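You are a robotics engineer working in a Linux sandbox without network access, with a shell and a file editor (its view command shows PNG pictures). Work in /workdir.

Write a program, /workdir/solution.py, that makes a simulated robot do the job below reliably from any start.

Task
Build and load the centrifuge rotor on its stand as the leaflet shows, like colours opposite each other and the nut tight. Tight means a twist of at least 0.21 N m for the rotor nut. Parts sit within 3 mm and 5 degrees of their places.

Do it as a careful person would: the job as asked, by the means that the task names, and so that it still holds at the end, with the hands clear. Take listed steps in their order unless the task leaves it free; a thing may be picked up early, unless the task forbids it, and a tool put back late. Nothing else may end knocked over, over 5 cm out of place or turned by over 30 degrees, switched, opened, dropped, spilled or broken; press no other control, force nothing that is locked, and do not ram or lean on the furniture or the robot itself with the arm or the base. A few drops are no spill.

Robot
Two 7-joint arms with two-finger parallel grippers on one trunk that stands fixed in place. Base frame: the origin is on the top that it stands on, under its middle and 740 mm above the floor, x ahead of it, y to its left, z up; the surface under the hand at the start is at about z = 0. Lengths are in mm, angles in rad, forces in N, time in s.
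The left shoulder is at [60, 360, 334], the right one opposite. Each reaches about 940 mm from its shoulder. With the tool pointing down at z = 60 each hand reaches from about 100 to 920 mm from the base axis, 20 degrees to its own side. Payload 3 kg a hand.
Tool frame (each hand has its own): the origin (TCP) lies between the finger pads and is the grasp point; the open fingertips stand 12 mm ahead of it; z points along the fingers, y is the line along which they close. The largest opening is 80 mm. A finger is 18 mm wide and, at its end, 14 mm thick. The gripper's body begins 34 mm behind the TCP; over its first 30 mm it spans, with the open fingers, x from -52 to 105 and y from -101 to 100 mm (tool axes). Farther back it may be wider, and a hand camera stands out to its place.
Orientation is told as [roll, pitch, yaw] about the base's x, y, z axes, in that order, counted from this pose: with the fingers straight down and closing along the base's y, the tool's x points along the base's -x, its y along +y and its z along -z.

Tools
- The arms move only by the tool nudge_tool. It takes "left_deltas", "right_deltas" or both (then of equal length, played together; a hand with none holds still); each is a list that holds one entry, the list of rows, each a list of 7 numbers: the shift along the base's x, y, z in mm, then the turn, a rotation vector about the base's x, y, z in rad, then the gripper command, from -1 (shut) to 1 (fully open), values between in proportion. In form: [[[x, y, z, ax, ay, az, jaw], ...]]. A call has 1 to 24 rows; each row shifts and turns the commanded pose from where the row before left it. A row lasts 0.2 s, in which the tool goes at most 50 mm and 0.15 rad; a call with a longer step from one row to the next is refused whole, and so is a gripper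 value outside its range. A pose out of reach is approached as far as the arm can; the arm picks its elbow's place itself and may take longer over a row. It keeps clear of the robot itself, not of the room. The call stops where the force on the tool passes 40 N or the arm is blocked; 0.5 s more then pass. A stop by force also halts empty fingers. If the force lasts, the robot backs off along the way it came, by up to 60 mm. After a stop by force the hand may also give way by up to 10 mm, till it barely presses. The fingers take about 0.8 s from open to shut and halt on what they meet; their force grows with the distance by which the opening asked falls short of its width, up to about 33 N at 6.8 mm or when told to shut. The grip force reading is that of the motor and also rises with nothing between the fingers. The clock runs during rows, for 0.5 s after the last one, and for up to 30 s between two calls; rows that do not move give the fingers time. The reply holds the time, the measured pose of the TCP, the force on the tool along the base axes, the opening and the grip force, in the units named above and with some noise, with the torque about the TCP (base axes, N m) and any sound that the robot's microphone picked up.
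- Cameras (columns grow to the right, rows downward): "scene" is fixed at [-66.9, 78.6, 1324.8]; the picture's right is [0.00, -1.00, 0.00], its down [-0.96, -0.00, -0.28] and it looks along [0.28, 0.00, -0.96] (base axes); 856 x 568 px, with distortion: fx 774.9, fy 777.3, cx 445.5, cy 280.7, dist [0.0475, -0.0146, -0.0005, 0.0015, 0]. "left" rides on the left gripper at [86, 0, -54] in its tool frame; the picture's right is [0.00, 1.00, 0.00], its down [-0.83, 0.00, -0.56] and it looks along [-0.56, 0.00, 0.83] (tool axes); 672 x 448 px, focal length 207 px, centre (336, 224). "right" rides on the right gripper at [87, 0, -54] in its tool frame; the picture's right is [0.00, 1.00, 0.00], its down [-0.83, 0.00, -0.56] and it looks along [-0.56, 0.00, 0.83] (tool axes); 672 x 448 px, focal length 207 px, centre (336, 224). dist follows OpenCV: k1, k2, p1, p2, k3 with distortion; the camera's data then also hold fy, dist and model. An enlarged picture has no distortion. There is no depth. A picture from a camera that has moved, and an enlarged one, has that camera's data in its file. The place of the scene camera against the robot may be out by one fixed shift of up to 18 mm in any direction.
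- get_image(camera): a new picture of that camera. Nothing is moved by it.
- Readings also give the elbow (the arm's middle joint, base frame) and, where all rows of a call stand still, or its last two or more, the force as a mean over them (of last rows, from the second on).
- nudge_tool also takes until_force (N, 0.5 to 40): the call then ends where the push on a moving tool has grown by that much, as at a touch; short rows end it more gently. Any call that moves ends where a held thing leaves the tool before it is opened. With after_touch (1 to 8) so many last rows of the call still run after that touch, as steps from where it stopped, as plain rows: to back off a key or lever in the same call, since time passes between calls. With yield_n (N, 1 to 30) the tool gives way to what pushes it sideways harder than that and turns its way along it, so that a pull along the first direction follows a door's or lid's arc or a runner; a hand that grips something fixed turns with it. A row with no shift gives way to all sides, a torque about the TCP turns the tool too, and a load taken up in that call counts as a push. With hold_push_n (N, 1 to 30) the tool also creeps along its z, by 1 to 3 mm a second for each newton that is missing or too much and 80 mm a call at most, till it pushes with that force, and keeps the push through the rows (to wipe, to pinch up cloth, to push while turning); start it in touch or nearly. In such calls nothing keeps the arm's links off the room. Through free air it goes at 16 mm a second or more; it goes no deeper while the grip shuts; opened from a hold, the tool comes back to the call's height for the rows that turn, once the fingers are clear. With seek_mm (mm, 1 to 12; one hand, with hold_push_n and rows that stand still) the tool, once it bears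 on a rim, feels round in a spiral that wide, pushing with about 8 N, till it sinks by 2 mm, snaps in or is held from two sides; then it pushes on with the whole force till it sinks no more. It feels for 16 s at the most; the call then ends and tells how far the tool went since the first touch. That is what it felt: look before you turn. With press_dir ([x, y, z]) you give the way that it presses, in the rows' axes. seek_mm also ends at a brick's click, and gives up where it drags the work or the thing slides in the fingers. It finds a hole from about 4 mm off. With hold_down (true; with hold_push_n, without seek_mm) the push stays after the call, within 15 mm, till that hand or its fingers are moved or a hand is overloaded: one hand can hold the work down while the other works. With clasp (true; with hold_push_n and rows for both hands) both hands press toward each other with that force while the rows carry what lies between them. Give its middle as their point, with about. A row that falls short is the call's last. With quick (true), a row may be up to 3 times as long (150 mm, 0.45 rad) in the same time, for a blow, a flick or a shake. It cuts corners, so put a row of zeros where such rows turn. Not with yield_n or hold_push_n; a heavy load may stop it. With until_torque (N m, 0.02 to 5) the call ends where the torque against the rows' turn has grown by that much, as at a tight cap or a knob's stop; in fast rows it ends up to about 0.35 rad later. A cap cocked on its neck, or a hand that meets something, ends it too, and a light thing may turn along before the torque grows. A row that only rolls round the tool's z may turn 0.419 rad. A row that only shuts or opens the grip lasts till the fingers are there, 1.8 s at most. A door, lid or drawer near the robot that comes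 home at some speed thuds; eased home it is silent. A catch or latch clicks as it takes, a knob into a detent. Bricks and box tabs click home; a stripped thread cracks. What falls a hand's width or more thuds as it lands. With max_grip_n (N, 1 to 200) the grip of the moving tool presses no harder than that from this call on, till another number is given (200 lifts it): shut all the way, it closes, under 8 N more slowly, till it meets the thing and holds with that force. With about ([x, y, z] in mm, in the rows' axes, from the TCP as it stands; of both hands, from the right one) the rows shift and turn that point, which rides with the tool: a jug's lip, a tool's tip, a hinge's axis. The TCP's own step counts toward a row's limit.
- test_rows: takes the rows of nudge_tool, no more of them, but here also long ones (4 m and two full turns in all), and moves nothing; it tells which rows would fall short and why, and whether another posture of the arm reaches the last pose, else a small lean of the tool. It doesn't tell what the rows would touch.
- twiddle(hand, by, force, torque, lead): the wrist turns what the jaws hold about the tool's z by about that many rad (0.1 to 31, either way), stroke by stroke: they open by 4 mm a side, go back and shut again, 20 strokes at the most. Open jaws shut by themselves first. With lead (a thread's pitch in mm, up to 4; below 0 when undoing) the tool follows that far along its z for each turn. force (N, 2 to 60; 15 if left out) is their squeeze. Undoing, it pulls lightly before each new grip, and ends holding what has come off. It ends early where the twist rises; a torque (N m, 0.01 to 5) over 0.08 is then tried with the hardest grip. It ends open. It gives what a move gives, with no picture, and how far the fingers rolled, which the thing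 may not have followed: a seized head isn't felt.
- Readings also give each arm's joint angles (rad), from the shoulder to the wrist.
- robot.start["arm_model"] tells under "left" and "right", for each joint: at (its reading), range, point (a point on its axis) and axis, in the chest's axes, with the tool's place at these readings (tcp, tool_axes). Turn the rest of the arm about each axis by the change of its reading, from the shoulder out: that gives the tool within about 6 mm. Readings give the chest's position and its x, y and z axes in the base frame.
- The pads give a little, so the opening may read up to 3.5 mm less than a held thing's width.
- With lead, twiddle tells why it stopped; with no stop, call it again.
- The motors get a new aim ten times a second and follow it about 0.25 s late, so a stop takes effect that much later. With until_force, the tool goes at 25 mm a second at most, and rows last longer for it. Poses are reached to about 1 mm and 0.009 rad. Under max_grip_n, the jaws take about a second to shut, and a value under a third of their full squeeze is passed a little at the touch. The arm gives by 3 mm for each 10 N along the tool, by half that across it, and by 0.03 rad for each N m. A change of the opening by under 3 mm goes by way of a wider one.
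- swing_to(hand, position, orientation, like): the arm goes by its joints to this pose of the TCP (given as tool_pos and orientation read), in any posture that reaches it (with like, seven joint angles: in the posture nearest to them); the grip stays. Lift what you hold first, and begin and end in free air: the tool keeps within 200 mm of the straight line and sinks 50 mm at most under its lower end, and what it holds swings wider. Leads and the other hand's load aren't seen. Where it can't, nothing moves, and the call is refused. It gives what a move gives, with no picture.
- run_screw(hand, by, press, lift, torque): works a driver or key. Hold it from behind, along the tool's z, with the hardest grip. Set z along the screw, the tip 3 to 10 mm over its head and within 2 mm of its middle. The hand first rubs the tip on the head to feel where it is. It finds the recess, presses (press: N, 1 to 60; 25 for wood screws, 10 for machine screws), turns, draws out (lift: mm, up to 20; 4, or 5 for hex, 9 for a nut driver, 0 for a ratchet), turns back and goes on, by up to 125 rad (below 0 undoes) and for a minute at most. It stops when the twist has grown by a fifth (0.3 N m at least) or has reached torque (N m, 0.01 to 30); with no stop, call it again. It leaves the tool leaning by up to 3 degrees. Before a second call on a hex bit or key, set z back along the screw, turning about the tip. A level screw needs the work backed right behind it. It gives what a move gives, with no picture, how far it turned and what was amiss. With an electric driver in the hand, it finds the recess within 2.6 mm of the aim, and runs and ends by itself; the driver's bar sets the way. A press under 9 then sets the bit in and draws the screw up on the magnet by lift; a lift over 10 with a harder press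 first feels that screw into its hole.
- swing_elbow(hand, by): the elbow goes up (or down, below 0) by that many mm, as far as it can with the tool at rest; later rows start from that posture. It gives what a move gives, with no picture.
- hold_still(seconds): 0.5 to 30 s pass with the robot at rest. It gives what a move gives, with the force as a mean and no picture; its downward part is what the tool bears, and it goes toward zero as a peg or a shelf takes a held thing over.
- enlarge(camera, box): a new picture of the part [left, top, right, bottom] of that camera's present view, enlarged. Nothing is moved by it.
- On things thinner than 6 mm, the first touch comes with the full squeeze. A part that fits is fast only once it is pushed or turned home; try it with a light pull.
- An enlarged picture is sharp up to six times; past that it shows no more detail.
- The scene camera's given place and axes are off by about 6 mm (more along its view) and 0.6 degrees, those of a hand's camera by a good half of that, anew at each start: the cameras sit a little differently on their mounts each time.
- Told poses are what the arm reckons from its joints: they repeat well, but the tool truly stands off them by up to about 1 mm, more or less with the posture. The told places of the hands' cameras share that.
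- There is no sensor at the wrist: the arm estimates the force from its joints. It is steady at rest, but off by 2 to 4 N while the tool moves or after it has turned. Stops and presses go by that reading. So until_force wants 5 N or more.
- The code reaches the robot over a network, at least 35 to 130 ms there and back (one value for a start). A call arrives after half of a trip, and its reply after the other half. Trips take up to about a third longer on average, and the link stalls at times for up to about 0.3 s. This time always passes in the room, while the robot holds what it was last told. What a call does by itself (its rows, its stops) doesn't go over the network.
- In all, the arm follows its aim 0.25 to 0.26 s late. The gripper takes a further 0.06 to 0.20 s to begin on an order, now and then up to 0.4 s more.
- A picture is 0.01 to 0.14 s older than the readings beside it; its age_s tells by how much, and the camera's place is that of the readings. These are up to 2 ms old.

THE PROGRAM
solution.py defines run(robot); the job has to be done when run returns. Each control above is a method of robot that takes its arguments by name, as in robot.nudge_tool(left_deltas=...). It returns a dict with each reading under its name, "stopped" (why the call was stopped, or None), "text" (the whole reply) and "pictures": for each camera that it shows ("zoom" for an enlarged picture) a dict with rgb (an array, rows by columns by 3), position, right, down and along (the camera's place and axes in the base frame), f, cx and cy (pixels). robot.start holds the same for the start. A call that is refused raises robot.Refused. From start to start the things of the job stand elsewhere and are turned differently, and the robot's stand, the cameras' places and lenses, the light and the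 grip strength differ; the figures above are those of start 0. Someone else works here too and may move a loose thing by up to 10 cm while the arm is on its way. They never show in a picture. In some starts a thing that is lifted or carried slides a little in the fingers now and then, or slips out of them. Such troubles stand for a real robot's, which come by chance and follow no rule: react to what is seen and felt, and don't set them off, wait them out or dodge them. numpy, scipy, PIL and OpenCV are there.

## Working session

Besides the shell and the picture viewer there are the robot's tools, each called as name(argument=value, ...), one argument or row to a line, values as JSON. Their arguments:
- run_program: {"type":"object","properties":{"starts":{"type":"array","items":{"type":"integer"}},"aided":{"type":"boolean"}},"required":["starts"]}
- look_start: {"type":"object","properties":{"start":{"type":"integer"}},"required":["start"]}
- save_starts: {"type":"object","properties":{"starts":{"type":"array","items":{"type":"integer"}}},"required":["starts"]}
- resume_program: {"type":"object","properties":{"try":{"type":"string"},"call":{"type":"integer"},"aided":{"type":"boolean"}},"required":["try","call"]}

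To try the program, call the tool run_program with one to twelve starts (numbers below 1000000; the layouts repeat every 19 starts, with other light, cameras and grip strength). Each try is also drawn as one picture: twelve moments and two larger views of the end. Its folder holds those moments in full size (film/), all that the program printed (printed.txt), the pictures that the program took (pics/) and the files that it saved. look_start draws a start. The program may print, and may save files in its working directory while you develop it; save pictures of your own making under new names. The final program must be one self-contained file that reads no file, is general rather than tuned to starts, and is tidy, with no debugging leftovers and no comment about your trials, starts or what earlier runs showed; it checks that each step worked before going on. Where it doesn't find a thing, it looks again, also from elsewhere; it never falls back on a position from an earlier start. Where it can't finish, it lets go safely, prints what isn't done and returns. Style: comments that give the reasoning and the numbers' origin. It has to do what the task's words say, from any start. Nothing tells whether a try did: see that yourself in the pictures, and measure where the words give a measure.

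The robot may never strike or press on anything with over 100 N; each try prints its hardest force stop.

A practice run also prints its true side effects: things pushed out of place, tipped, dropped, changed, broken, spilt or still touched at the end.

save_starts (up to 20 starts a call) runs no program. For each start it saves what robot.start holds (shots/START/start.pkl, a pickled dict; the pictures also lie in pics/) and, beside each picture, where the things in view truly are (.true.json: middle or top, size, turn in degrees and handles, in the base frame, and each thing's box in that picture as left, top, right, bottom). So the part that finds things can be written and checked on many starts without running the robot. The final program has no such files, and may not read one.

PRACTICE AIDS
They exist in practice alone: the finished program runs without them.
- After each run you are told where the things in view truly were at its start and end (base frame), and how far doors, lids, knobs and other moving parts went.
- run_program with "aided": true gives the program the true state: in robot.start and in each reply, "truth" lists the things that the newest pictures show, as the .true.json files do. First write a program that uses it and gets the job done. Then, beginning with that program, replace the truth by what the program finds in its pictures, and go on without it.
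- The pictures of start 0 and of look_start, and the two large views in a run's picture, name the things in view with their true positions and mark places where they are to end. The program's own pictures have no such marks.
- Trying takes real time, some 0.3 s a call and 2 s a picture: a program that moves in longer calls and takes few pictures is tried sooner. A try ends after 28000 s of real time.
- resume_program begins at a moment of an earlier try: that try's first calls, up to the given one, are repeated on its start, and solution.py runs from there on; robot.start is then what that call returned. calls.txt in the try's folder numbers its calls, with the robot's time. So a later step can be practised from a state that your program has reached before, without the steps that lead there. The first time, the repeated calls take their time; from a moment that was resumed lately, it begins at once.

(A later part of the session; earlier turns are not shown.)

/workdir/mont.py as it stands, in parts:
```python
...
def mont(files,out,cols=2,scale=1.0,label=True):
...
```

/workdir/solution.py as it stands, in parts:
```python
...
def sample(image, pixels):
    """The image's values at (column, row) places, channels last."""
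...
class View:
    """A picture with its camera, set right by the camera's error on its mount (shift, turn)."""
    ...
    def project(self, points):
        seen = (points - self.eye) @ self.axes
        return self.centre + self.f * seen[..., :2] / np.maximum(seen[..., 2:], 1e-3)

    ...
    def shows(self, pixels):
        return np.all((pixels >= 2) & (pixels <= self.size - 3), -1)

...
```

run_program(
  starts=[29,30,31,32,33,34,35,36,37],
  aided=true,
)

```text
start 29: the program ran to its end; ended at 72 s after 60 calls; force stops 0; side effects: none; picture: runs/014_start29/film.png
truly, at the start (base frame, mm): rotor yoke middle [350.0, 304.0, 14.0], turned -89.0 degrees; clamp washer middle [197.0, 437.0, 4.0], turned -4.0 degrees; rotor bucket middle [377.0, -56.0, 43.0], turned -37.0 degrees; tube adapter middle [480.0, 114.0, 23.0], turned -33.0 degrees; rotor bucket middle [199.0, -135.0, 43.0], turned 141.0 degrees; tube adapter middle [434.0, -136.0, 23.0], turned 88.0 degrees; rotor bucket middle [487.0, -195.0, 43.0], turned -4.0 degrees; tube adapter middle [230.0, -53.0, 23.0], turned 165.0 degrees; rotor bucket middle [276.0, -223.0, 43.0], turned 7.0 degrees; tube adapter middle [224.0, 70.0, 23.0], turned -19.0 degrees; purple-capped tube middle [498.0, 384.0, 64.0], turned -81.0 degrees; purple-capped tube middle [491.0, 431.0, 64.0], turned -81.0 degrees; rotor nut middle [205.0, 215.0, 8.0], turned 164.0 degrees; tube stand middle [494.0, 407.0, 33.0], turned -81.0 degrees; carton of spares middle [645.0, 540.0, 30.0], turned -90.0 degrees; leaflet middle [644.0, 95.0, 133.0], turned -89.0 degrees
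truly, at the end (base frame, mm): rotor yoke middle [350.0, 304.0, 14.0], turned -89.0 degrees; clamp washer middle [197.0, 437.0, 4.0], turned -4.0 degrees; rotor bucket middle [377.0, -56.0, 43.0], turned -37.0 degrees; tube adapter middle [480.0, 114.0, 23.0], turned -33.0 degrees; rotor bucket middle [199.0, -135.0, 43.0], turned 141.0 degrees; tube adapter middle [434.0, -136.0, 23.0], turned 88.0 degrees; rotor bucket middle [487.0, -195.0, 43.0], turned -4.0 degrees; tube adapter middle [230.0, -53.0, 23.0], turned 165.0 degrees; rotor bucket middle [276.0, -223.0, 43.0], turned 7.0 degrees; tube adapter middle [224.0, 70.0, 23.0], turned -19.0 degrees; purple-capped tube middle [498.0, 384.0, 64.0], turned -81.0 degrees; purple-capped tube middle [491.0, 431.0, 64.0], turned -81.0 degrees; rotor nut middle [205.0, 215.0, 8.0], turned 164.0 degrees; rotor stand middle [365.0, 90.0, 73.0], turned -90.0 degrees; leaflet middle [644.0, 95.0, 133.0], turned -89.0 degrees; carton of seals middle [530.0, -295.0, 20.0], turned -90.0 degrees

start 30: the program ran to its end; ended at 73 s after 60 calls; force stops 0; side effects: none; picture: runs/014_start30/film.png
truly, at the start (base frame, mm): rotor yoke middle [329.0, 181.0, 14.0], turned -89.0 degrees; clamp washer middle [141.0, -21.0, 4.0], turned -87.0 degrees; rotor bucket middle [288.0, -422.0, 43.0], turned -87.0 degrees; tube adapter middle [289.0, -127.0, 23.0], turned 95.0 degrees; rotor bucket middle [528.0, -279.0, 43.0], turned 13.0 degrees; tube adapter middle [442.0, -346.0, 23.0], turned 129.0 degrees; rotor bucket middle [476.0, -168.0, 43.0], turned 20.0 degrees; tube adapter middle [217.0, -54.0, 23.0], turned 73.0 degrees; rotor bucket middle [369.0, -250.0, 43.0], turned 53.0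 degrees; tube adapter middle [295.0, -194.0, 23.0], turned 46.0 degrees; purple-capped tube middle [523.0, 263.0, 64.0], turned -117.0 degrees; purple-capped tube middle [544.0, 306.0, 64.0], turned -117.0 degrees; rotor nut middle [256.0, 378.0, 8.0], turned 175.0 degrees; carton of wipes middle [645.0, -390.0, 38.0], turned -90.0 degrees; leaflet middle [639.0, 0.0, 133.0], turned -89.0 degrees; carton of seals middle [530.0, -395.0, 20.0], turned -90.0 degrees
truly, at the end (base frame, mm): rotor yoke middle [329.0, 181.0, 14.0], turned -89.0 degrees; clamp washer middle [141.0, -21.0, 4.0], turned -87.0 degrees; rotor bucket middle [288.0, -422.0, 43.0], turned -87.0 degrees; tube adapter middle [289.0, -127.0, 23.0], turned 95.0 degrees; rotor bucket middle [528.0, -279.0, 43.0], turned 13.0 degrees; tube adapter middle [442.0, -346.0, 23.0], turned 129.0 degrees; rotor bucket middle [476.0, -168.0, 43.0], turned 20.0 degrees; tube adapter middle [217.0, -54.0, 23.0], turned 73.0 degrees; rotor bucket middle [369.0, -250.0, 43.0], turned 53.0 degrees; tube adapter middle [295.0, -194.0, 23.0], turned 46.0 degrees; purple-capped tube middle [523.0, 263.0, 64.0], turned -117.0 degrees; purple-capped tube middle [544.0, 306.0, 64.0], turned -117.0 degrees; rotor nut middle [256.0, 378.0, 8.0], turned 175.0 degrees; rotor stand middle [365.0, -10.0, 73.0], turned -90.0 degrees; leaflet middle [639.0, 0.0, 133.0], turned -89.0 degrees; tube stand middle [533.0, 284.0, 33.0], turned -117.0 degrees

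start 31: the program ran to its end; ended at 74 s after 61 calls; force stops 0; side effects: none; picture: runs/014_start31/film.png
truly, at the start (base frame, mm): rotor yoke middle [237.0, 309.0, 14.0], turned -162.0 degrees; clamp washer middle [399.0, 167.0, 4.0], turned 157.0 degrees; rotor bucket middle [104.0, -65.0, 43.0], turned -100.0 degrees; tube adapter middle [420.0, -222.0, 23.0], turned -137.0 degrees; rotor bucket middle [229.0, 28.0, 43.0], turned -90.0 degrees; tube adapter middle [322.0, -249.0, 23.0], turned 126.0 degrees; rotor bucket middle [553.0, -305.0, 43.0], turned -119.0 degrees; tube adapter middle [194.0, -326.0, 23.0], turned 100.0 degrees; rotor bucket middle [314.0, -317.0, 43.0], turned -85.0 degrees; tube adapter middle [339.0, -383.0, 23.0], turned -20.0 degrees; purple-capped tube middle [445.0, 254.0, 64.0], turned -93.0 degrees; purple-capped tube middle [448.0, 302.0, 64.0], turned -93.0 degrees; rotor nut middle [177.0, 141.0, 8.0], turned -178.0 degrees; leaflet middle [634.0, -32.0, 133.0], turned -85.0 degrees; tube stand middle [447.0, 278.0, 33.0], turned -93.0 degrees; carton of spares middle [645.0, 390.0, 30.0], turned -90.0 degrees
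truly, at the end (base frame, mm): rotor yoke middle [237.0, 309.0, 14.0], turned -162.0 degrees; clamp washer middle [399.0, 167.0, 4.0], turned 157.0 degrees; rotor bucket middle [104.0, -65.0, 43.0], turned -100.0 degrees; tube adapter middle [420.0, -222.0, 23.0], turned -137.0 degrees; rotor bucket middle [229.0, 28.0, 43.0], turned -90.0 degrees; tube adapter middle [322.0, -249.0, 23.0], turned 126.0 degrees; rotor bucket middle [553.0, -305.0, 43.0], turned -119.0 degrees; tube adapter middle [194.0, -326.0, 23.0], turned 100.0 degrees; rotor bucket middle [314.0, -317.0, 43.0], turned -85.0 degrees; tube adapter middle [339.0, -383.0, 23.0], turned -20.0 degrees; purple-capped tube middle [445.0, 254.0, 64.0], turned -93.0 degrees; purple-capped tube middle [448.0, 302.0, 64.0], turned -93.0 degrees; rotor nut middle [177.0, 141.0, 8.0], turned -178.0 degrees; rotor stand middle [365.0, -60.0, 73.0], turned -90.0 degrees; leaflet middle [634.0, -32.0, 133.0], turned -85.0 degrees; tube stand middle [447.0, 278.0, 33.0], turned -93.0 degrees

start 32: the program ran to its end; ended at 72 s after 60 calls; force stops 0; side effects: none; picture: runs/014_start32/film.png
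truly, at the start (base frame, mm): rotor yoke middle [342.0, 293.0, 14.0], turned -83.0 degrees; clamp washer middle [242.0, -10.0, 4.0], turned -144.0 degrees; rotor bucket middle [496.0, 90.0, 43.0], turned 20.0 degrees; tube adapter middle [495.0, 17.0, 23.0], turned -118.0 degrees; rotor bucket middle [380.0, -266.0, 43.0], turned 26.0 degrees; tube adapter middle [401.0, -72.0, 23.0], turned 113.0 degrees; rotor bucket middle [497.0, -158.0, 43.0], turned -73.0 degrees; tube adapter middle [119.0, -141.0, 23.0], turned -13.0 degrees; rotor bucket middle [327.0, -46.0, 43.0], turned -6.0 degrees; tube adapter middle [137.0, 197.0, 23.0], turned -137.0 degrees; purple-capped tube middle [523.0, 363.0, 64.0], turned -116.0 degrees; purple-capped tube middle [543.0, 407.0, 64.0], turned -116.0 degrees; rotor nut middle [167.0, 76.0, 8.0], turned -179.0 degrees; tube stand middle [533.0, 385.0, 33.0], turned -116.0 degrees; leaflet middle [639.0, 90.0, 133.0], turned -90.0 degrees; carton of spares middle [645.0, 540.0, 30.0], turned -90.0 degrees
truly, at the end (base frame, mm): rotor yoke middle [342.0, 293.0, 14.0], turned -83.0 degrees; clamp washer middle [242.0, -10.0, 4.0], turned -144.0 degrees; rotor bucket middle [496.0, 90.0, 43.0], turned 20.0 degrees; tube adapter middle [495.0, 17.0, 23.0], turned -118.0 degrees; rotor bucket middle [380.0, -266.0, 43.0], turned 26.0 degrees; tube adapter middle [401.0, -72.0, 23.0], turned 113.0 degrees; rotor bucket middle [497.0, -158.0, 43.0], turned -73.0 degrees; tube adapter middle [119.0, -141.0, 23.0], turned -13.0 degrees; rotor bucket middle [327.0, -46.0, 43.0], turned -6.0 degrees; tube adapter middle [137.0, 197.0, 23.0], turned -137.0 degrees; purple-capped tube middle [523.0, 363.0, 64.0], turned -116.0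 degrees; purple-capped tube middle [543.0, 407.0, 64.0], turned -116.0 degrees; rotor nut middle [167.0, 76.0, 8.0], turned -179.0 degrees; rotor stand middle [365.0, 90.0, 73.0], turned -90.0 degrees; leaflet middle [639.0, 90.0, 133.0], turned -90.0 degrees; carton of seals middle [530.0, -295.0, 20.0], turned -90.0 degrees

start 33: the program ran to its end; ended at 76 s after 61 calls; force stops 0; side effects: none; picture: runs/014_start33/film.png
truly, at the start (base frame, mm): rotor yoke middle [347.0, 210.0, 14.0], turned -83.0 degrees; clamp washer middle [458.0, -128.0, 4.0], turned 113.0 degrees; rotor bucket middle [311.0, -170.0, 43.0], turned -63.0 degrees; tube adapter middle [483.0, -17.0, 23.0], turned 130.0 degrees; rotor bucket middle [310.0, -273.0, 43.0], turned 139.0 degrees; tube adapter middle [385.0, -157.0, 23.0], turned 8.0 degrees; rotor bucket middle [419.0, -393.0, 43.0], turned -128.0 degrees; tube adapter middle [278.0, -425.0, 23.0], turned 147.0 degrees; rotor bucket middle [106.0, -54.0, 43.0], turned 52.0 degrees; tube adapter middle [262.0, -347.0, 23.0], turned 109.0 degrees; purple-capped tube middle [553.0, 277.0, 64.0], turned -72.0 degrees; purple-capped tube middle [538.0, 323.0, 64.0], turned -72.0 degrees; rotor nut middle [153.0, 258.0, 8.0], turned 13.0 degrees; leaflet middle [634.0, -4.0, 133.0], turned -91.0 degrees; carton of seals middle [530.0, -395.0, 20.0], turned -90.0 degrees; tube stand middle [545.0, 300.0, 33.0], turned -72.0 degrees
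truly, at the end (base frame, mm): rotor yoke middle [347.0, 210.0, 14.0], turned -83.0 degrees; clamp washer middle [458.0, -128.0, 4.0], turned 113.0 degrees; rotor bucket middle [311.0, -170.0, 43.0], turned -63.0 degrees; tube adapter middle [483.0, -17.0, 23.0], turned 130.0 degrees; rotor bucket middle [310.0, -273.0, 43.0], turned 139.0 degrees; tube adapter middle [385.0, -157.0, 23.0], turned 8.0 degrees; rotor bucket middle [419.0, -393.0, 43.0], turned -128.0 degrees; tube adapter middle [278.0, -425.0, 23.0], turned 147.0 degrees; rotor bucket middle [106.0, -54.0, 43.0], turned 52.0 degrees; tube adapter middle [262.0, -347.0, 23.0], turned 109.0 degrees; purple-capped tube middle [553.0, 277.0, 64.0], turned -72.0 degrees; purple-capped tube middle [538.0, 323.0, 64.0], turned -72.0 degrees; rotor nut middle [153.0, 258.0, 8.0], turned 13.0 degrees; rotor stand middle [365.0, -10.0, 73.0], turned -90.0 degrees; leaflet middle [634.0, -4.0, 133.0], turned -91.0 degrees; tube stand middle [545.0, 300.0, 33.0], turned -72.0 degrees

start 34: the program ran to its end; ended at 74 s after 61 calls; force stops 0; side effects: none; picture: runs/014_start34/film.png
truly, at the start (base frame, mm): rotor yoke middle [305.0, 163.0, 14.0], turned -90.0 degrees; clamp washer middle [86.0, 16.0, 4.0], turned 13.0 degrees; rotor bucket middle [80.0, -135.0, 43.0], turned 157.0 degrees; tube adapter middle [268.0, -167.0, 23.0], turned -161.0 degrees; rotor bucket middle [269.0, -382.0, 43.0], turned -124.0 degrees; tube adapter middle [159.0, -83.0, 23.0], turned 38.0 degrees; rotor bucket middle [364.0, -169.0, 43.0], turned -142.0 degrees; tube adapter middle [313.0, -274.0, 23.0], turned -161.0 degrees; rotor bucket middle [495.0, -237.0, 43.0], turned -86.0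 degrees; tube adapter middle [202.0, -224.0, 23.0], turned -42.0 degrees; purple-capped tube middle [391.0, 295.0, 64.0], turned -98.0 degrees; purple-capped tube middle [398.0, 342.0, 64.0], turned -98.0 degrees; rotor nut middle [138.0, 118.0, 8.0], turned 125.0 degrees; leaflet middle [579.0, 35.0, 133.0], turned -90.0 degrees; carton of wipes middle [595.0, -390.0, 38.0], turned -90.0 degrees; carton of seals middle [480.0, -395.0, 20.0], turned -90.0 degrees
truly, at the end (base frame, mm): rotor yoke middle [305.0, 163.0, 14.0], turned -90.0 degrees; clamp washer middle [86.0, 16.0, 4.0], turned 13.0 degrees; rotor bucket middle [80.0, -135.0, 43.0], turned 157.0 degrees; tube adapter middle [268.0, -167.0, 23.0], turned -161.0 degrees; rotor bucket middle [269.0, -382.0, 43.0], turned -124.0 degrees; tube adapter middle [159.0, -83.0, 23.0], turned 38.0 degrees; rotor bucket middle [364.0, -169.0, 43.0], turned -142.0 degrees; tube adapter middle [313.0, -274.0, 23.0], turned -161.0 degrees; rotor bucket middle [495.0, -237.0, 43.0], turned -86.0 degrees; tube adapter middle [202.0, -224.0, 23.0], turned -42.0 degrees; purple-capped tube middle [391.0, 295.0, 64.0], turned -98.0 degrees; purple-capped tube middle [398.0, 342.0, 64.0], turned -98.0 degrees; rotor nut middle [138.0, 118.0, 8.0], turned 125.0 degrees; leaflet middle [579.0, 35.0, 133.0], turned -90.0 degrees; rotor stand middle [315.0, -10.0, 73.0], turned -90.0 degrees; tube stand middle [395.0, 318.0, 33.0], turned -98.0 degrees

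start 35: the program ran to its end; ended at 73 s after 60 calls; force stops 0; side effects: none; picture: runs/014_start35/film.png
truly, at the start (base frame, mm): rotor yoke middle [302.0, 272.0, 14.0], turned -86.0 degrees; clamp washer middle [130.0, 237.0, 4.0], turned -58.0 degrees; rotor bucket middle [445.0, 175.0, 43.0], turned -23.0 degrees; tube adapter middle [363.0, -126.0, 23.0], turned 7.0 degrees; rotor bucket middle [305.0, -44.0, 43.0], turned 63.0 degrees; tube adapter middle [120.0, 104.0, 23.0], turned 1.0 degrees; rotor bucket middle [173.0, -15.0, 43.0], turned -26.0 degrees; tube adapter middle [90.0, -45.0, 23.0], turned -66.0 degrees; rotor bucket middle [275.0, -265.0, 43.0], turned -20.0 degrees; tube adapter middle [26.0, -126.0, 23.0], turned -143.0 degrees; purple-capped tube middle [519.0, 327.0, 64.0], turned -117.0 degrees; purple-capped tube middle [540.0, 370.0, 64.0], turned -117.0 degrees; rotor nut middle [448.0, 432.0, 8.0], turned 88.0 degrees; carton of spares middle [595.0, 540.0, 30.0], turned -90.0 degrees; tube stand middle [530.0, 349.0, 33.0], turned -117.0 degrees; leaflet middle [595.0, 69.0, 133.0], turned -88.0 degrees
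truly, at the end (base frame, mm): rotor yoke middle [302.0, 272.0, 14.0], turned -86.0 degrees; clamp washer middle [130.0, 237.0, 4.0], turned -58.0 degrees; rotor bucket middle [445.0, 175.0, 43.0], turned -23.0 degrees; tube adapter middle [363.0, -126.0, 23.0], turned 7.0 degrees; rotor bucket middle [305.0, -44.0, 43.0], turned 63.0 degrees; tube adapter middle [120.0, 104.0, 23.0], turned 1.0 degrees; rotor bucket middle [173.0, -15.0, 43.0], turned -26.0 degrees; tube adapter middle [90.0, -45.0, 23.0], turned -66.0 degrees; rotor bucket middle [275.0, -265.0, 43.0], turned -20.0 degrees; tube adapter middle [26.0, -126.0, 23.0], turned -143.0 degrees; purple-capped tube middle [519.0, 327.0, 64.0], turned -117.0 degrees; purple-capped tube middle [540.0, 370.0, 64.0], turned -117.0 degrees; rotor nut middle [448.0, 432.0, 8.0], turned 88.0 degrees; leaflet middle [595.0, 69.0, 133.0], turned -88.0 degrees; rotor stand middle [315.0, 90.0, 73.0], turned -90.0 degrees; carton of seals middle [480.0, -295.0, 20.0], turned -90.0 degrees

start 36: the program ran to its end; ended at 72 s after 61 calls; force stops 0; side effects: none; picture: runs/014_start36/film.png
truly, at the start (base frame, mm): rotor yoke middle [366.0, 168.0, 14.0], turned -88.0 degrees; clamp washer middle [234.0, 19.0, 4.0], turned 100.0 degrees; rotor bucket middle [442.0, -150.0, 43.0], turned -64.0 degrees; tube adapter middle [479.0, -228.0, 23.0], turned -1.0 degrees; rotor bucket middle [198.0, -235.0, 43.0], turned -133.0 degrees; tube adapter middle [465.0, -300.0, 23.0], turned -65.0 degrees; rotor bucket middle [327.0, -278.0, 43.0], turned -175.0 degrees; tube adapter middle [541.0, -264.0, 23.0], turned -41.0 degrees; rotor bucket middle [265.0, -153.0, 43.0], turned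 -29.0 degrees; tube adapter middle [148.0, 83.0, 23.0], turned 127.0 degrees; purple-capped tube middle [515.0, 242.0, 64.0], turned -84.0 degrees; purple-capped tube middle [510.0, 290.0, 64.0], turned -84.0 degrees; rotor nut middle [206.0, 316.0, 8.0], turned -59.0 degrees; tube stand middle [512.0, 266.0, 33.0], turned -84.0 degrees; carton of spares middle [645.0, 440.0, 30.0], turned -90.0 degrees; carton of wipes middle [645.0, -390.0, 38.0], turned -90.0 degrees
truly, at the end (base frame, mm): rotor yoke middle [366.0, 168.0, 14.0], turned -88.0 degrees; clamp washer middle [234.0, 19.0, 4.0], turned 100.0 degrees; rotor bucket middle [442.0, -150.0, 43.0], turned -64.0 degrees; tube adapter middle [479.0, -228.0, 23.0], turned -1.0 degrees; rotor bucket middle [198.0, -235.0, 43.0], turned -133.0 degrees; tube adapter middle [465.0, -300.0, 23.0], turned -65.0 degrees; rotor bucket middle [327.0, -278.0, 43.0], turned -175.0 degrees; tube adapter middle [541.0, -264.0, 23.0], turned -41.0 degrees; rotor bucket middle [265.0, -153.0, 43.0], turned -29.0 degrees; tube adapter middle [148.0, 83.0, 23.0], turned 127.0 degrees; purple-capped tube middle [515.0, 242.0, 64.0], turned -84.0 degrees; purple-capped tube middle [510.0, 290.0, 64.0], turned -84.0 degrees; rotor nut middle [206.0, 316.0, 8.0], turned -59.0 degrees; rotor stand middle [365.0, -10.0, 73.0], turned -90.0 degrees; leaflet middle [642.0, -7.0, 133.0], turned -91.0 degrees; tube stand middle [512.0, 266.0, 33.0], turned -84.0 degrees

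start 37: the program ran to its end; ended at 71 s after 61 calls; force stops 0; side effects: none; picture: runs/014_start37/film.png
truly, at the start (base frame, mm): rotor yoke middle [337.0, 275.0, 14.0], turned -92.0 degrees; clamp washer middle [467.0, 493.0, 4.0], turned 144.0 degrees; rotor bucket middle [180.0, 60.0, 43.0], turned -173.0 degrees; tube adapter middle [300.0, -327.0, 23.0], turned 113.0 degrees; rotor bucket middle [384.0, -242.0, 43.0], turned -101.0 degrees; tube adapter middle [499.0, -7.0, 23.0], turned -84.0 degrees; rotor bucket middle [489.0, -101.0, 43.0], turned 144.0 degrees; tube adapter middle [127.0, -141.0, 23.0], turned 64.0 degrees; rotor bucket middle [406.0, -126.0, 43.0], turned 154.0 degrees; tube adapter middle [215.0, -73.0, 23.0], turned 137.0 degrees; purple-capped tube middle [484.0, 285.0, 64.0], turned -100.0 degrees; purple-capped tube middle [491.0, 332.0, 64.0], turned -100.0 degrees; rotor nut middle [144.0, 161.0, 8.0], turned 131.0 degrees; carton of seals middle [530.0, -295.0, 20.0], turned -90.0 degrees; carton of wipes middle [645.0, -290.0, 38.0], turned -90.0 degrees; tube stand middle [488.0, 308.0, 33.0], turned -100.0 degrees
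truly, at the end (base frame, mm): rotor yoke middle [337.0, 275.0, 14.0], turned -92.0 degrees; clamp washer middle [467.0, 493.0, 4.0], turned 144.0 degrees; rotor bucket middle [180.0, 60.0, 43.0], turned -173.0 degrees; tube adapter middle [300.0, -327.0, 23.0], turned 113.0 degrees; rotor bucket middle [384.0, -242.0, 43.0], turned -101.0 degrees; tube adapter middle [499.0, -7.0, 23.0], turned -84.0 degrees; rotor bucket middle [489.0, -101.0, 43.0], turned 144.0 degrees; tube adapter middle [127.0, -141.0, 23.0], turned 64.0 degrees; rotor bucket middle [406.0, -126.0, 43.0], turned 154.0 degrees; tube adapter middle [215.0, -73.0, 23.0], turned 137.0 degrees; purple-capped tube middle [484.0, 285.0, 64.0], turned -100.0 degrees; purple-capped tube middle [491.0, 332.0, 64.0], turned -100.0 degrees; rotor nut middle [144.0, 161.0, 8.0], turned 131.0 degrees; rotor stand middle [365.0, 90.0, 73.0], turned -90.0 degrees; leaflet middle [645.0, 51.0, 133.0], turned -90.0 degrees; carton of seals middle [530.0, -295.0, 20.0], turned -90.0 degrees
```

```bash
cd /workdir; mkdir -p data; for d in runs/012_start20 runs/013_* runs/014_*; do s=${d##*start}; cp $d/survey.pkl data/s$s.pkl; done; ls data; cat > dev/load.py <<'E'
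import sys,pickle; sys.path.insert(0,'/workdir')
import importlib, numpy as np, cv2
from mont import mont
def load(s,S):
    D=pickle.load(open(f'/workdir/data/s{s}.pkl','rb'))
    views=[]
    for n,p,q,o in D['wide']:
        v=S.View(p,D['mount_'+n]); v.name,v.q,v.o=n,q,o; views.append(v)
    return D,views
E
python3 - <<'E'
import sys; sys.path.insert(0,'/workdir/dev')
from load import *
import solution as S
D,views=load(35,S)
mont([v.rgb[:320,:,::-1] for v in views],'/workdir/v/a.png',2,1.0)
print([(t['name'],t['centre']) for t in D['truth'].values()])
E
cat mont.py
```

```text
s19.pkl
s20.pkl
s21.pkl
s22.pkl
s23.pkl
s24.pkl
s25.pkl
s26.pkl
s27.pkl
s28.pkl
s29.pkl
s30.pkl
s31.pkl
s32.pkl
s33.pkl
s34.pkl
s35.pkl
s36.pkl
s37.pkl
[('rotor yoke', [302.0, 272.0, 14.0]), ('clamp washer', [130.0, 237.0, 4.0]), ('rotor bucket', [445.0, 175.0, 43.0]), ('tube adapter', [363.0, -126.0, 23.0]), ('rotor bucket', [305.0, -44.0, 43.0]), ('tube adapter', [120.0, 104.0, 23.0]), ('rotor bucket', [173.0, -15.0, 43.0]), ('tube adapter', [90.0, -45.0, 23.0]), ('rotor bucket', [275.0, -265.0, 43.0]), ('tube adapter', [26.0, -126.0, 23.0]), ('purple-capped tube', [519.0, 327.0, 64.0]), ('purple-capped tube', [540.0, 370.0, 64.0]), ('rotor nut', [448.0, 432.0, 8.0]), ('tube stand', [530.0, 349.0, 33.0]), ('leaflet', [595.0, 69.0, 133.0]), ('carton of spares', [595.0, 540.0, 30.0]), ('rotor stand', [315.0, 90.0, 73.0]), ('carton of seals', [480.0, -295.0, 20.0]), ('carton of wipes', [595.0, -290.0, 38.0]), ('gripper cover', [395.0, -415.0, 4.0])]
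import sys, cv2, numpy as np
def mont(files,out,cols=2,scale=1.0,label=True):
    ims=[]
    for f in files:
        im=cv2.imread(f) if isinstance(f,str) else f
        if scale!=1: im=cv2.resize(im,None,fx=scale,fy=scale,interpolation=cv2.INTER_AREA if scale<1 else cv2.INTER_CUBIC)
        if label and isinstance(f,str): cv2.putText(im,f.split('/')[-1][:-4],(4,14),0,0.5,(0,255,255),1)
        ims.append(im)
    h=max(i.shape[0] for i in ims); w=max(i.shape[1] for i in ims)
    rows=(len(ims)+cols-1)//cols
    M=np.zeros((rows*h,cols*w,3),np.uint8)
    for k,i in enumerate(ims):
        M[k//cols*h:k//cols*h+i.shape[0],k%cols*w:k%cols*w+i.shape[1]]=i
    cv2.imwrite(out,M)
if __name__=='__main__':
    mont(sys.argv[4:],sys.argv[1],int(sys.argv[2]),float(sys.argv[3]))
```

View /workdir/v/a.png

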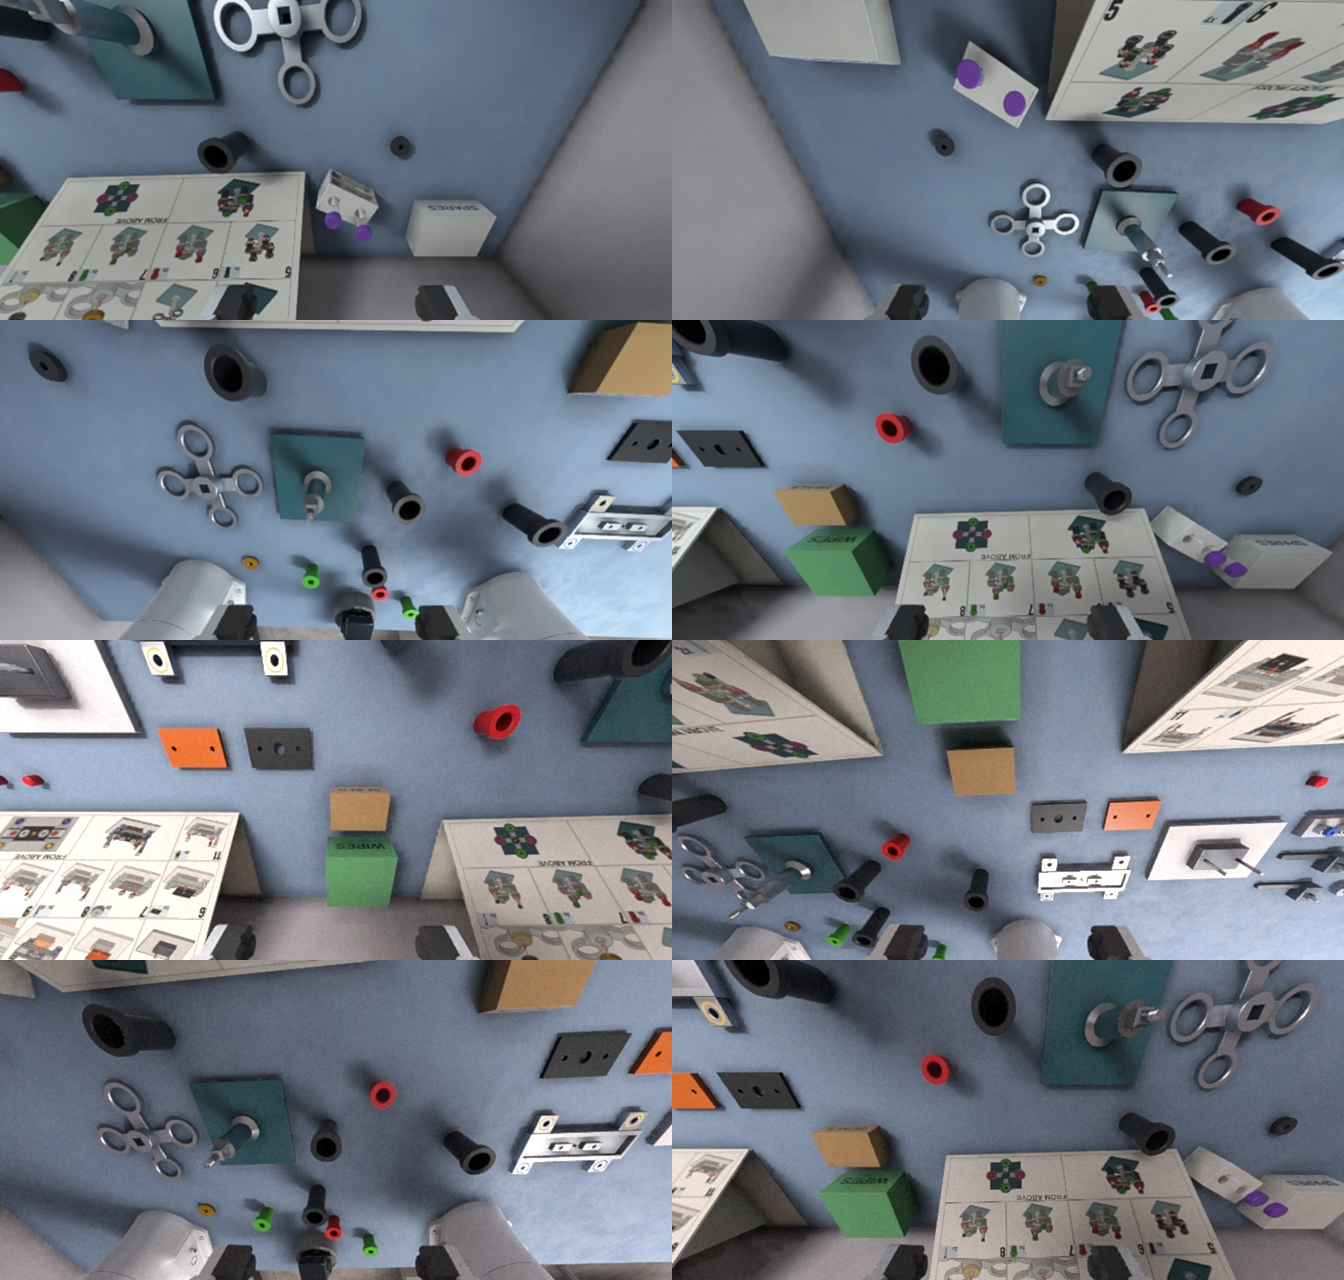

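```bash
cd /workdir; cat > dev/col.py <<'E'
import sys; sys.path.insert(0,'/workdir/dev')
from load import *
import solution as S, collections
K={'clamp washer':S.WASHER,'rotor nut':S.NUT,'rotor bucket':S.BUCKET,'tube adapter':S.RED,'purple-capped tube':S.TUBE,'rotor yoke':S.YOKE}
out=collections.defaultdict(list)
G=np.stack(np.meshgrid(np.arange(120,480,6.),np.arange(-400,480,6.),[0.],indexing='ij'),-1).reshape(-1,3)
for s in range(19,38):
    D,views=load(s,S)
    for v in views:
        t=np.log(cv2.GaussianBlur(v.rgb.astype(np.float32),(0,0),.8)+10)
        f=np.dstack([t[...,0]-t[...,1],t[...,2]-t[...,1],t.mean(-1)])
        def get(P):
            u=v.project(np.array(P,float)); ok=v.shows(u)&(u[:,1]<280); return S.sample(f,u)[ok]
        m=get(G); ref=np.median(m,0); out['matref'].append(ref[None]); out['mat'].append(m[::20]-ref)
        for T in D['truth'].values():
            c=np.array(T['centre']); a=np.linspace(0,6.28,12)
            ring=lambda r,z:np.c_[c[0]+r*np.cos(a),c[1]+r*np.sin(a),z+0*a]
            if T['name'] in K:
                k=K[T['name']]; x=get(ring((k.radius+k.bore)/2,k.height))-ref
                n=k.name
                if len(x)==0: continue
                if k is S.RED: n='red' if np.median(x[:,0])>0.3 else 'green'
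                out[n].append(x)
                if k in(S.BUCKET,S.RED): out[n+' side'].append(get(ring(5,k.height*.3))-ref)
            elif T['name']=='rotor stand': out['stand'].append(get(ring(55,12))-ref)
            elif 'carton' in T['name'] or T['name']=='tube stand': out[T['name']].append(get(ring(18,2*c[2]))-ref)
for k,x in out.items():
    x=np.vstack(x); print('%-18s'%k,len(x),*[np.percentile(x[:,i],[2,15,50,85,98]).round(2) for i in range(3)])
E
python3 dev/col.py
```

```text
matref             152 [-0.18 -0.14 -0.1  -0.06  0.13] [0.01 0.09 0.13 0.17 0.19] [4.47 4.71 4.87 5.01 5.09]
mat                47330 [-0.31 -0.02 -0.    0.03  0.15] [-0.15 -0.05  0.    0.01  0.03] [-1.18 -0.41 -0.    0.18  0.38]
yoke               1460 [0.07 0.1  0.13 0.14 0.15] [-0.13 -0.09 -0.08 -0.07 -0.06] [-0.04  0.01  0.07  0.35  0.61]
washer             1089 [0.09 0.31 0.38 0.41 0.42] [-1.13 -1.09 -0.99 -0.7  -0.16] [-0.7  -0.53 -0.41 -0.1   0.59]
bucket             4380 [0.05 0.09 0.11 0.12 0.15] [-0.13 -0.11 -0.09 -0.06 -0.03] [-0.88 -0.71 -0.53 -0.2   0.14]
bucket side        4776 [-0.01  0.02  0.04  0.09  0.14] [-0.14 -0.05 -0.    0.02  0.04] [-2.31 -1.29 -1.13 -0.82 -0.49]
red                2235 [0.47 0.73 1.15 1.42 1.55] [-0.13 -0.11 -0.07 -0.04 -0.02] [-0.67 -0.49 -0.29  0.01  0.27]
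red side           2354 [0.13 1.1  1.28 1.45 1.58] [-0.11 -0.07  0.02  0.05  0.07] [-2.12 -1.13 -0.92 -0.5  -0.17]
tube               1943 [0.41 0.53 0.58 0.6  0.63] [0.39 0.55 0.61 0.64 0.66] [-0.4  -0.29 -0.2  -0.13 -0.04]
nut                895 [0.03 0.07 0.11 0.13 0.15] [-0.11 -0.08 -0.07 -0.03 -0.  ] [-0.93 -0.83 -0.69 -0.48 -0.06]
tube stand         1091 [0.1  0.13 0.14 0.15 0.57] [-0.2  -0.16 -0.15 -0.14  0.61] [-0.31  0.05  0.33  0.42  0.48]
stand              1777 [-0.35 -0.31 -0.25 -0.09  0.06] [-0.1  -0.08 -0.05 -0.04 -0.01] [-0.63 -0.49 -0.39 -0.21  0.13]
carton of seals    939 [0.31 0.31 0.32 0.33 0.35] [-0.49 -0.48 -0.47 -0.46 -0.44] [0.04 0.12 0.18 0.24 0.31]
carton of wipes    632 [-0.31 -0.3  -0.29 -0.27 -0.26] [-0.5  -0.49 -0.48 -0.46 -0.44] [-0.17 -0.09  0.04  0.12  0.18]
green              2096 [-0.59 -0.55 -0.48 -0.26 -0.13] [-1.28 -1.16 -0.97 -0.58 -0.31] [-0.53 -0.33 -0.17  0.07  0.27]
green side         2182 [-0.64 -0.6  -0.55 -0.47  0.11] [-1.25 -1.13 -0.95 -0.82 -0.1 ] [-1.25 -1.03 -0.85 -0.29 -0.02]
carton of spares   487 [0.13 0.14 0.15 0.17 0.18] [-0.17 -0.17 -0.16 -0.16 -0.15] [-0.18 -0.05  0.21  0.28  0.34]
```

```bash
cd /workdir; cat > dev/col2.py <<'E'
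import sys; sys.path.insert(0,'/workdir/dev')
from load import *
import solution as S
G=np.stack(np.meshgrid(np.arange(0,680,6.),np.arange(-560,560,6.),[0.],indexing='ij'),-1).reshape(-1,3)
ims=[]
for s in (20,25,31,34):
    D,views=load(s,S); o=[]
    for k,v in enumerate(views):
        t=np.log(cv2.GaussianBlur(v.rgb.astype(np.float32),(0,0),1)+10)
        f=np.dstack([t[...,0]-t[...,1],t[...,2]-t[...,1],t.mean(-1)])
        u=v.project(G); m=S.sample(f,u)[v.shows(u)&(u[:,1]<280)]
        ref=np.median(m[abs(m[:,1]-np.percentile(m[:,1],80))<.04],0); o.append(ref.round(2))
        if k in(1,6):
            g=f-ref; ims.append(np.hstack([v.rgb[:290,:,::-1],np.dstack([np.clip(128+600*g[...,1],0,255),np.clip(128+100*g[...,2],0,255),np.clip(128+600*g[...,0],0,255)]).astype(np.uint8)[:290]]))
    print(s,*o)
mont(ims[:4],'/workdir/v/a.png',1,1.0)
E
python3 dev/col2.py
```

```text
20 [-0.1   0.14  4.93] [-0.09  0.13  5.06] [-0.1   0.14  5.  ] [-0.1   0.14  4.95] [-0.12  0.12  5.12] [-0.12  0.13  5.03] [-0.12  0.13  5.03] [-0.12  0.13  4.9 ]
25 [-0.11  0.13  4.87] [-0.1   0.13  5.03] [-0.11  0.13  5.1 ] [-0.11  0.13  5.03] [-0.14  0.12  4.78] [-0.14  0.13  4.77] [-0.14  0.13  4.79] [-0.14  0.13  4.7 ]
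31 [-0.06  0.14  4.83] [-0.05  0.13  5.04] [-0.06  0.14  4.98] [-0.06  0.14  5.01] [-0.1   0.18  4.87] [-0.09  0.18  4.79] [-0.09  0.18  4.81] [-0.1   0.18  4.8 ]
34 [0.13 0.01 4.8 ] [0.14 0.   4.84] [0.13 0.01 4.86] [0.13 0.01 4.73] [-0.11  0.13  4.89] [-0.11  0.13  4.82] [-0.1   0.13  4.88] [-0.11  0.13  4.75]
```

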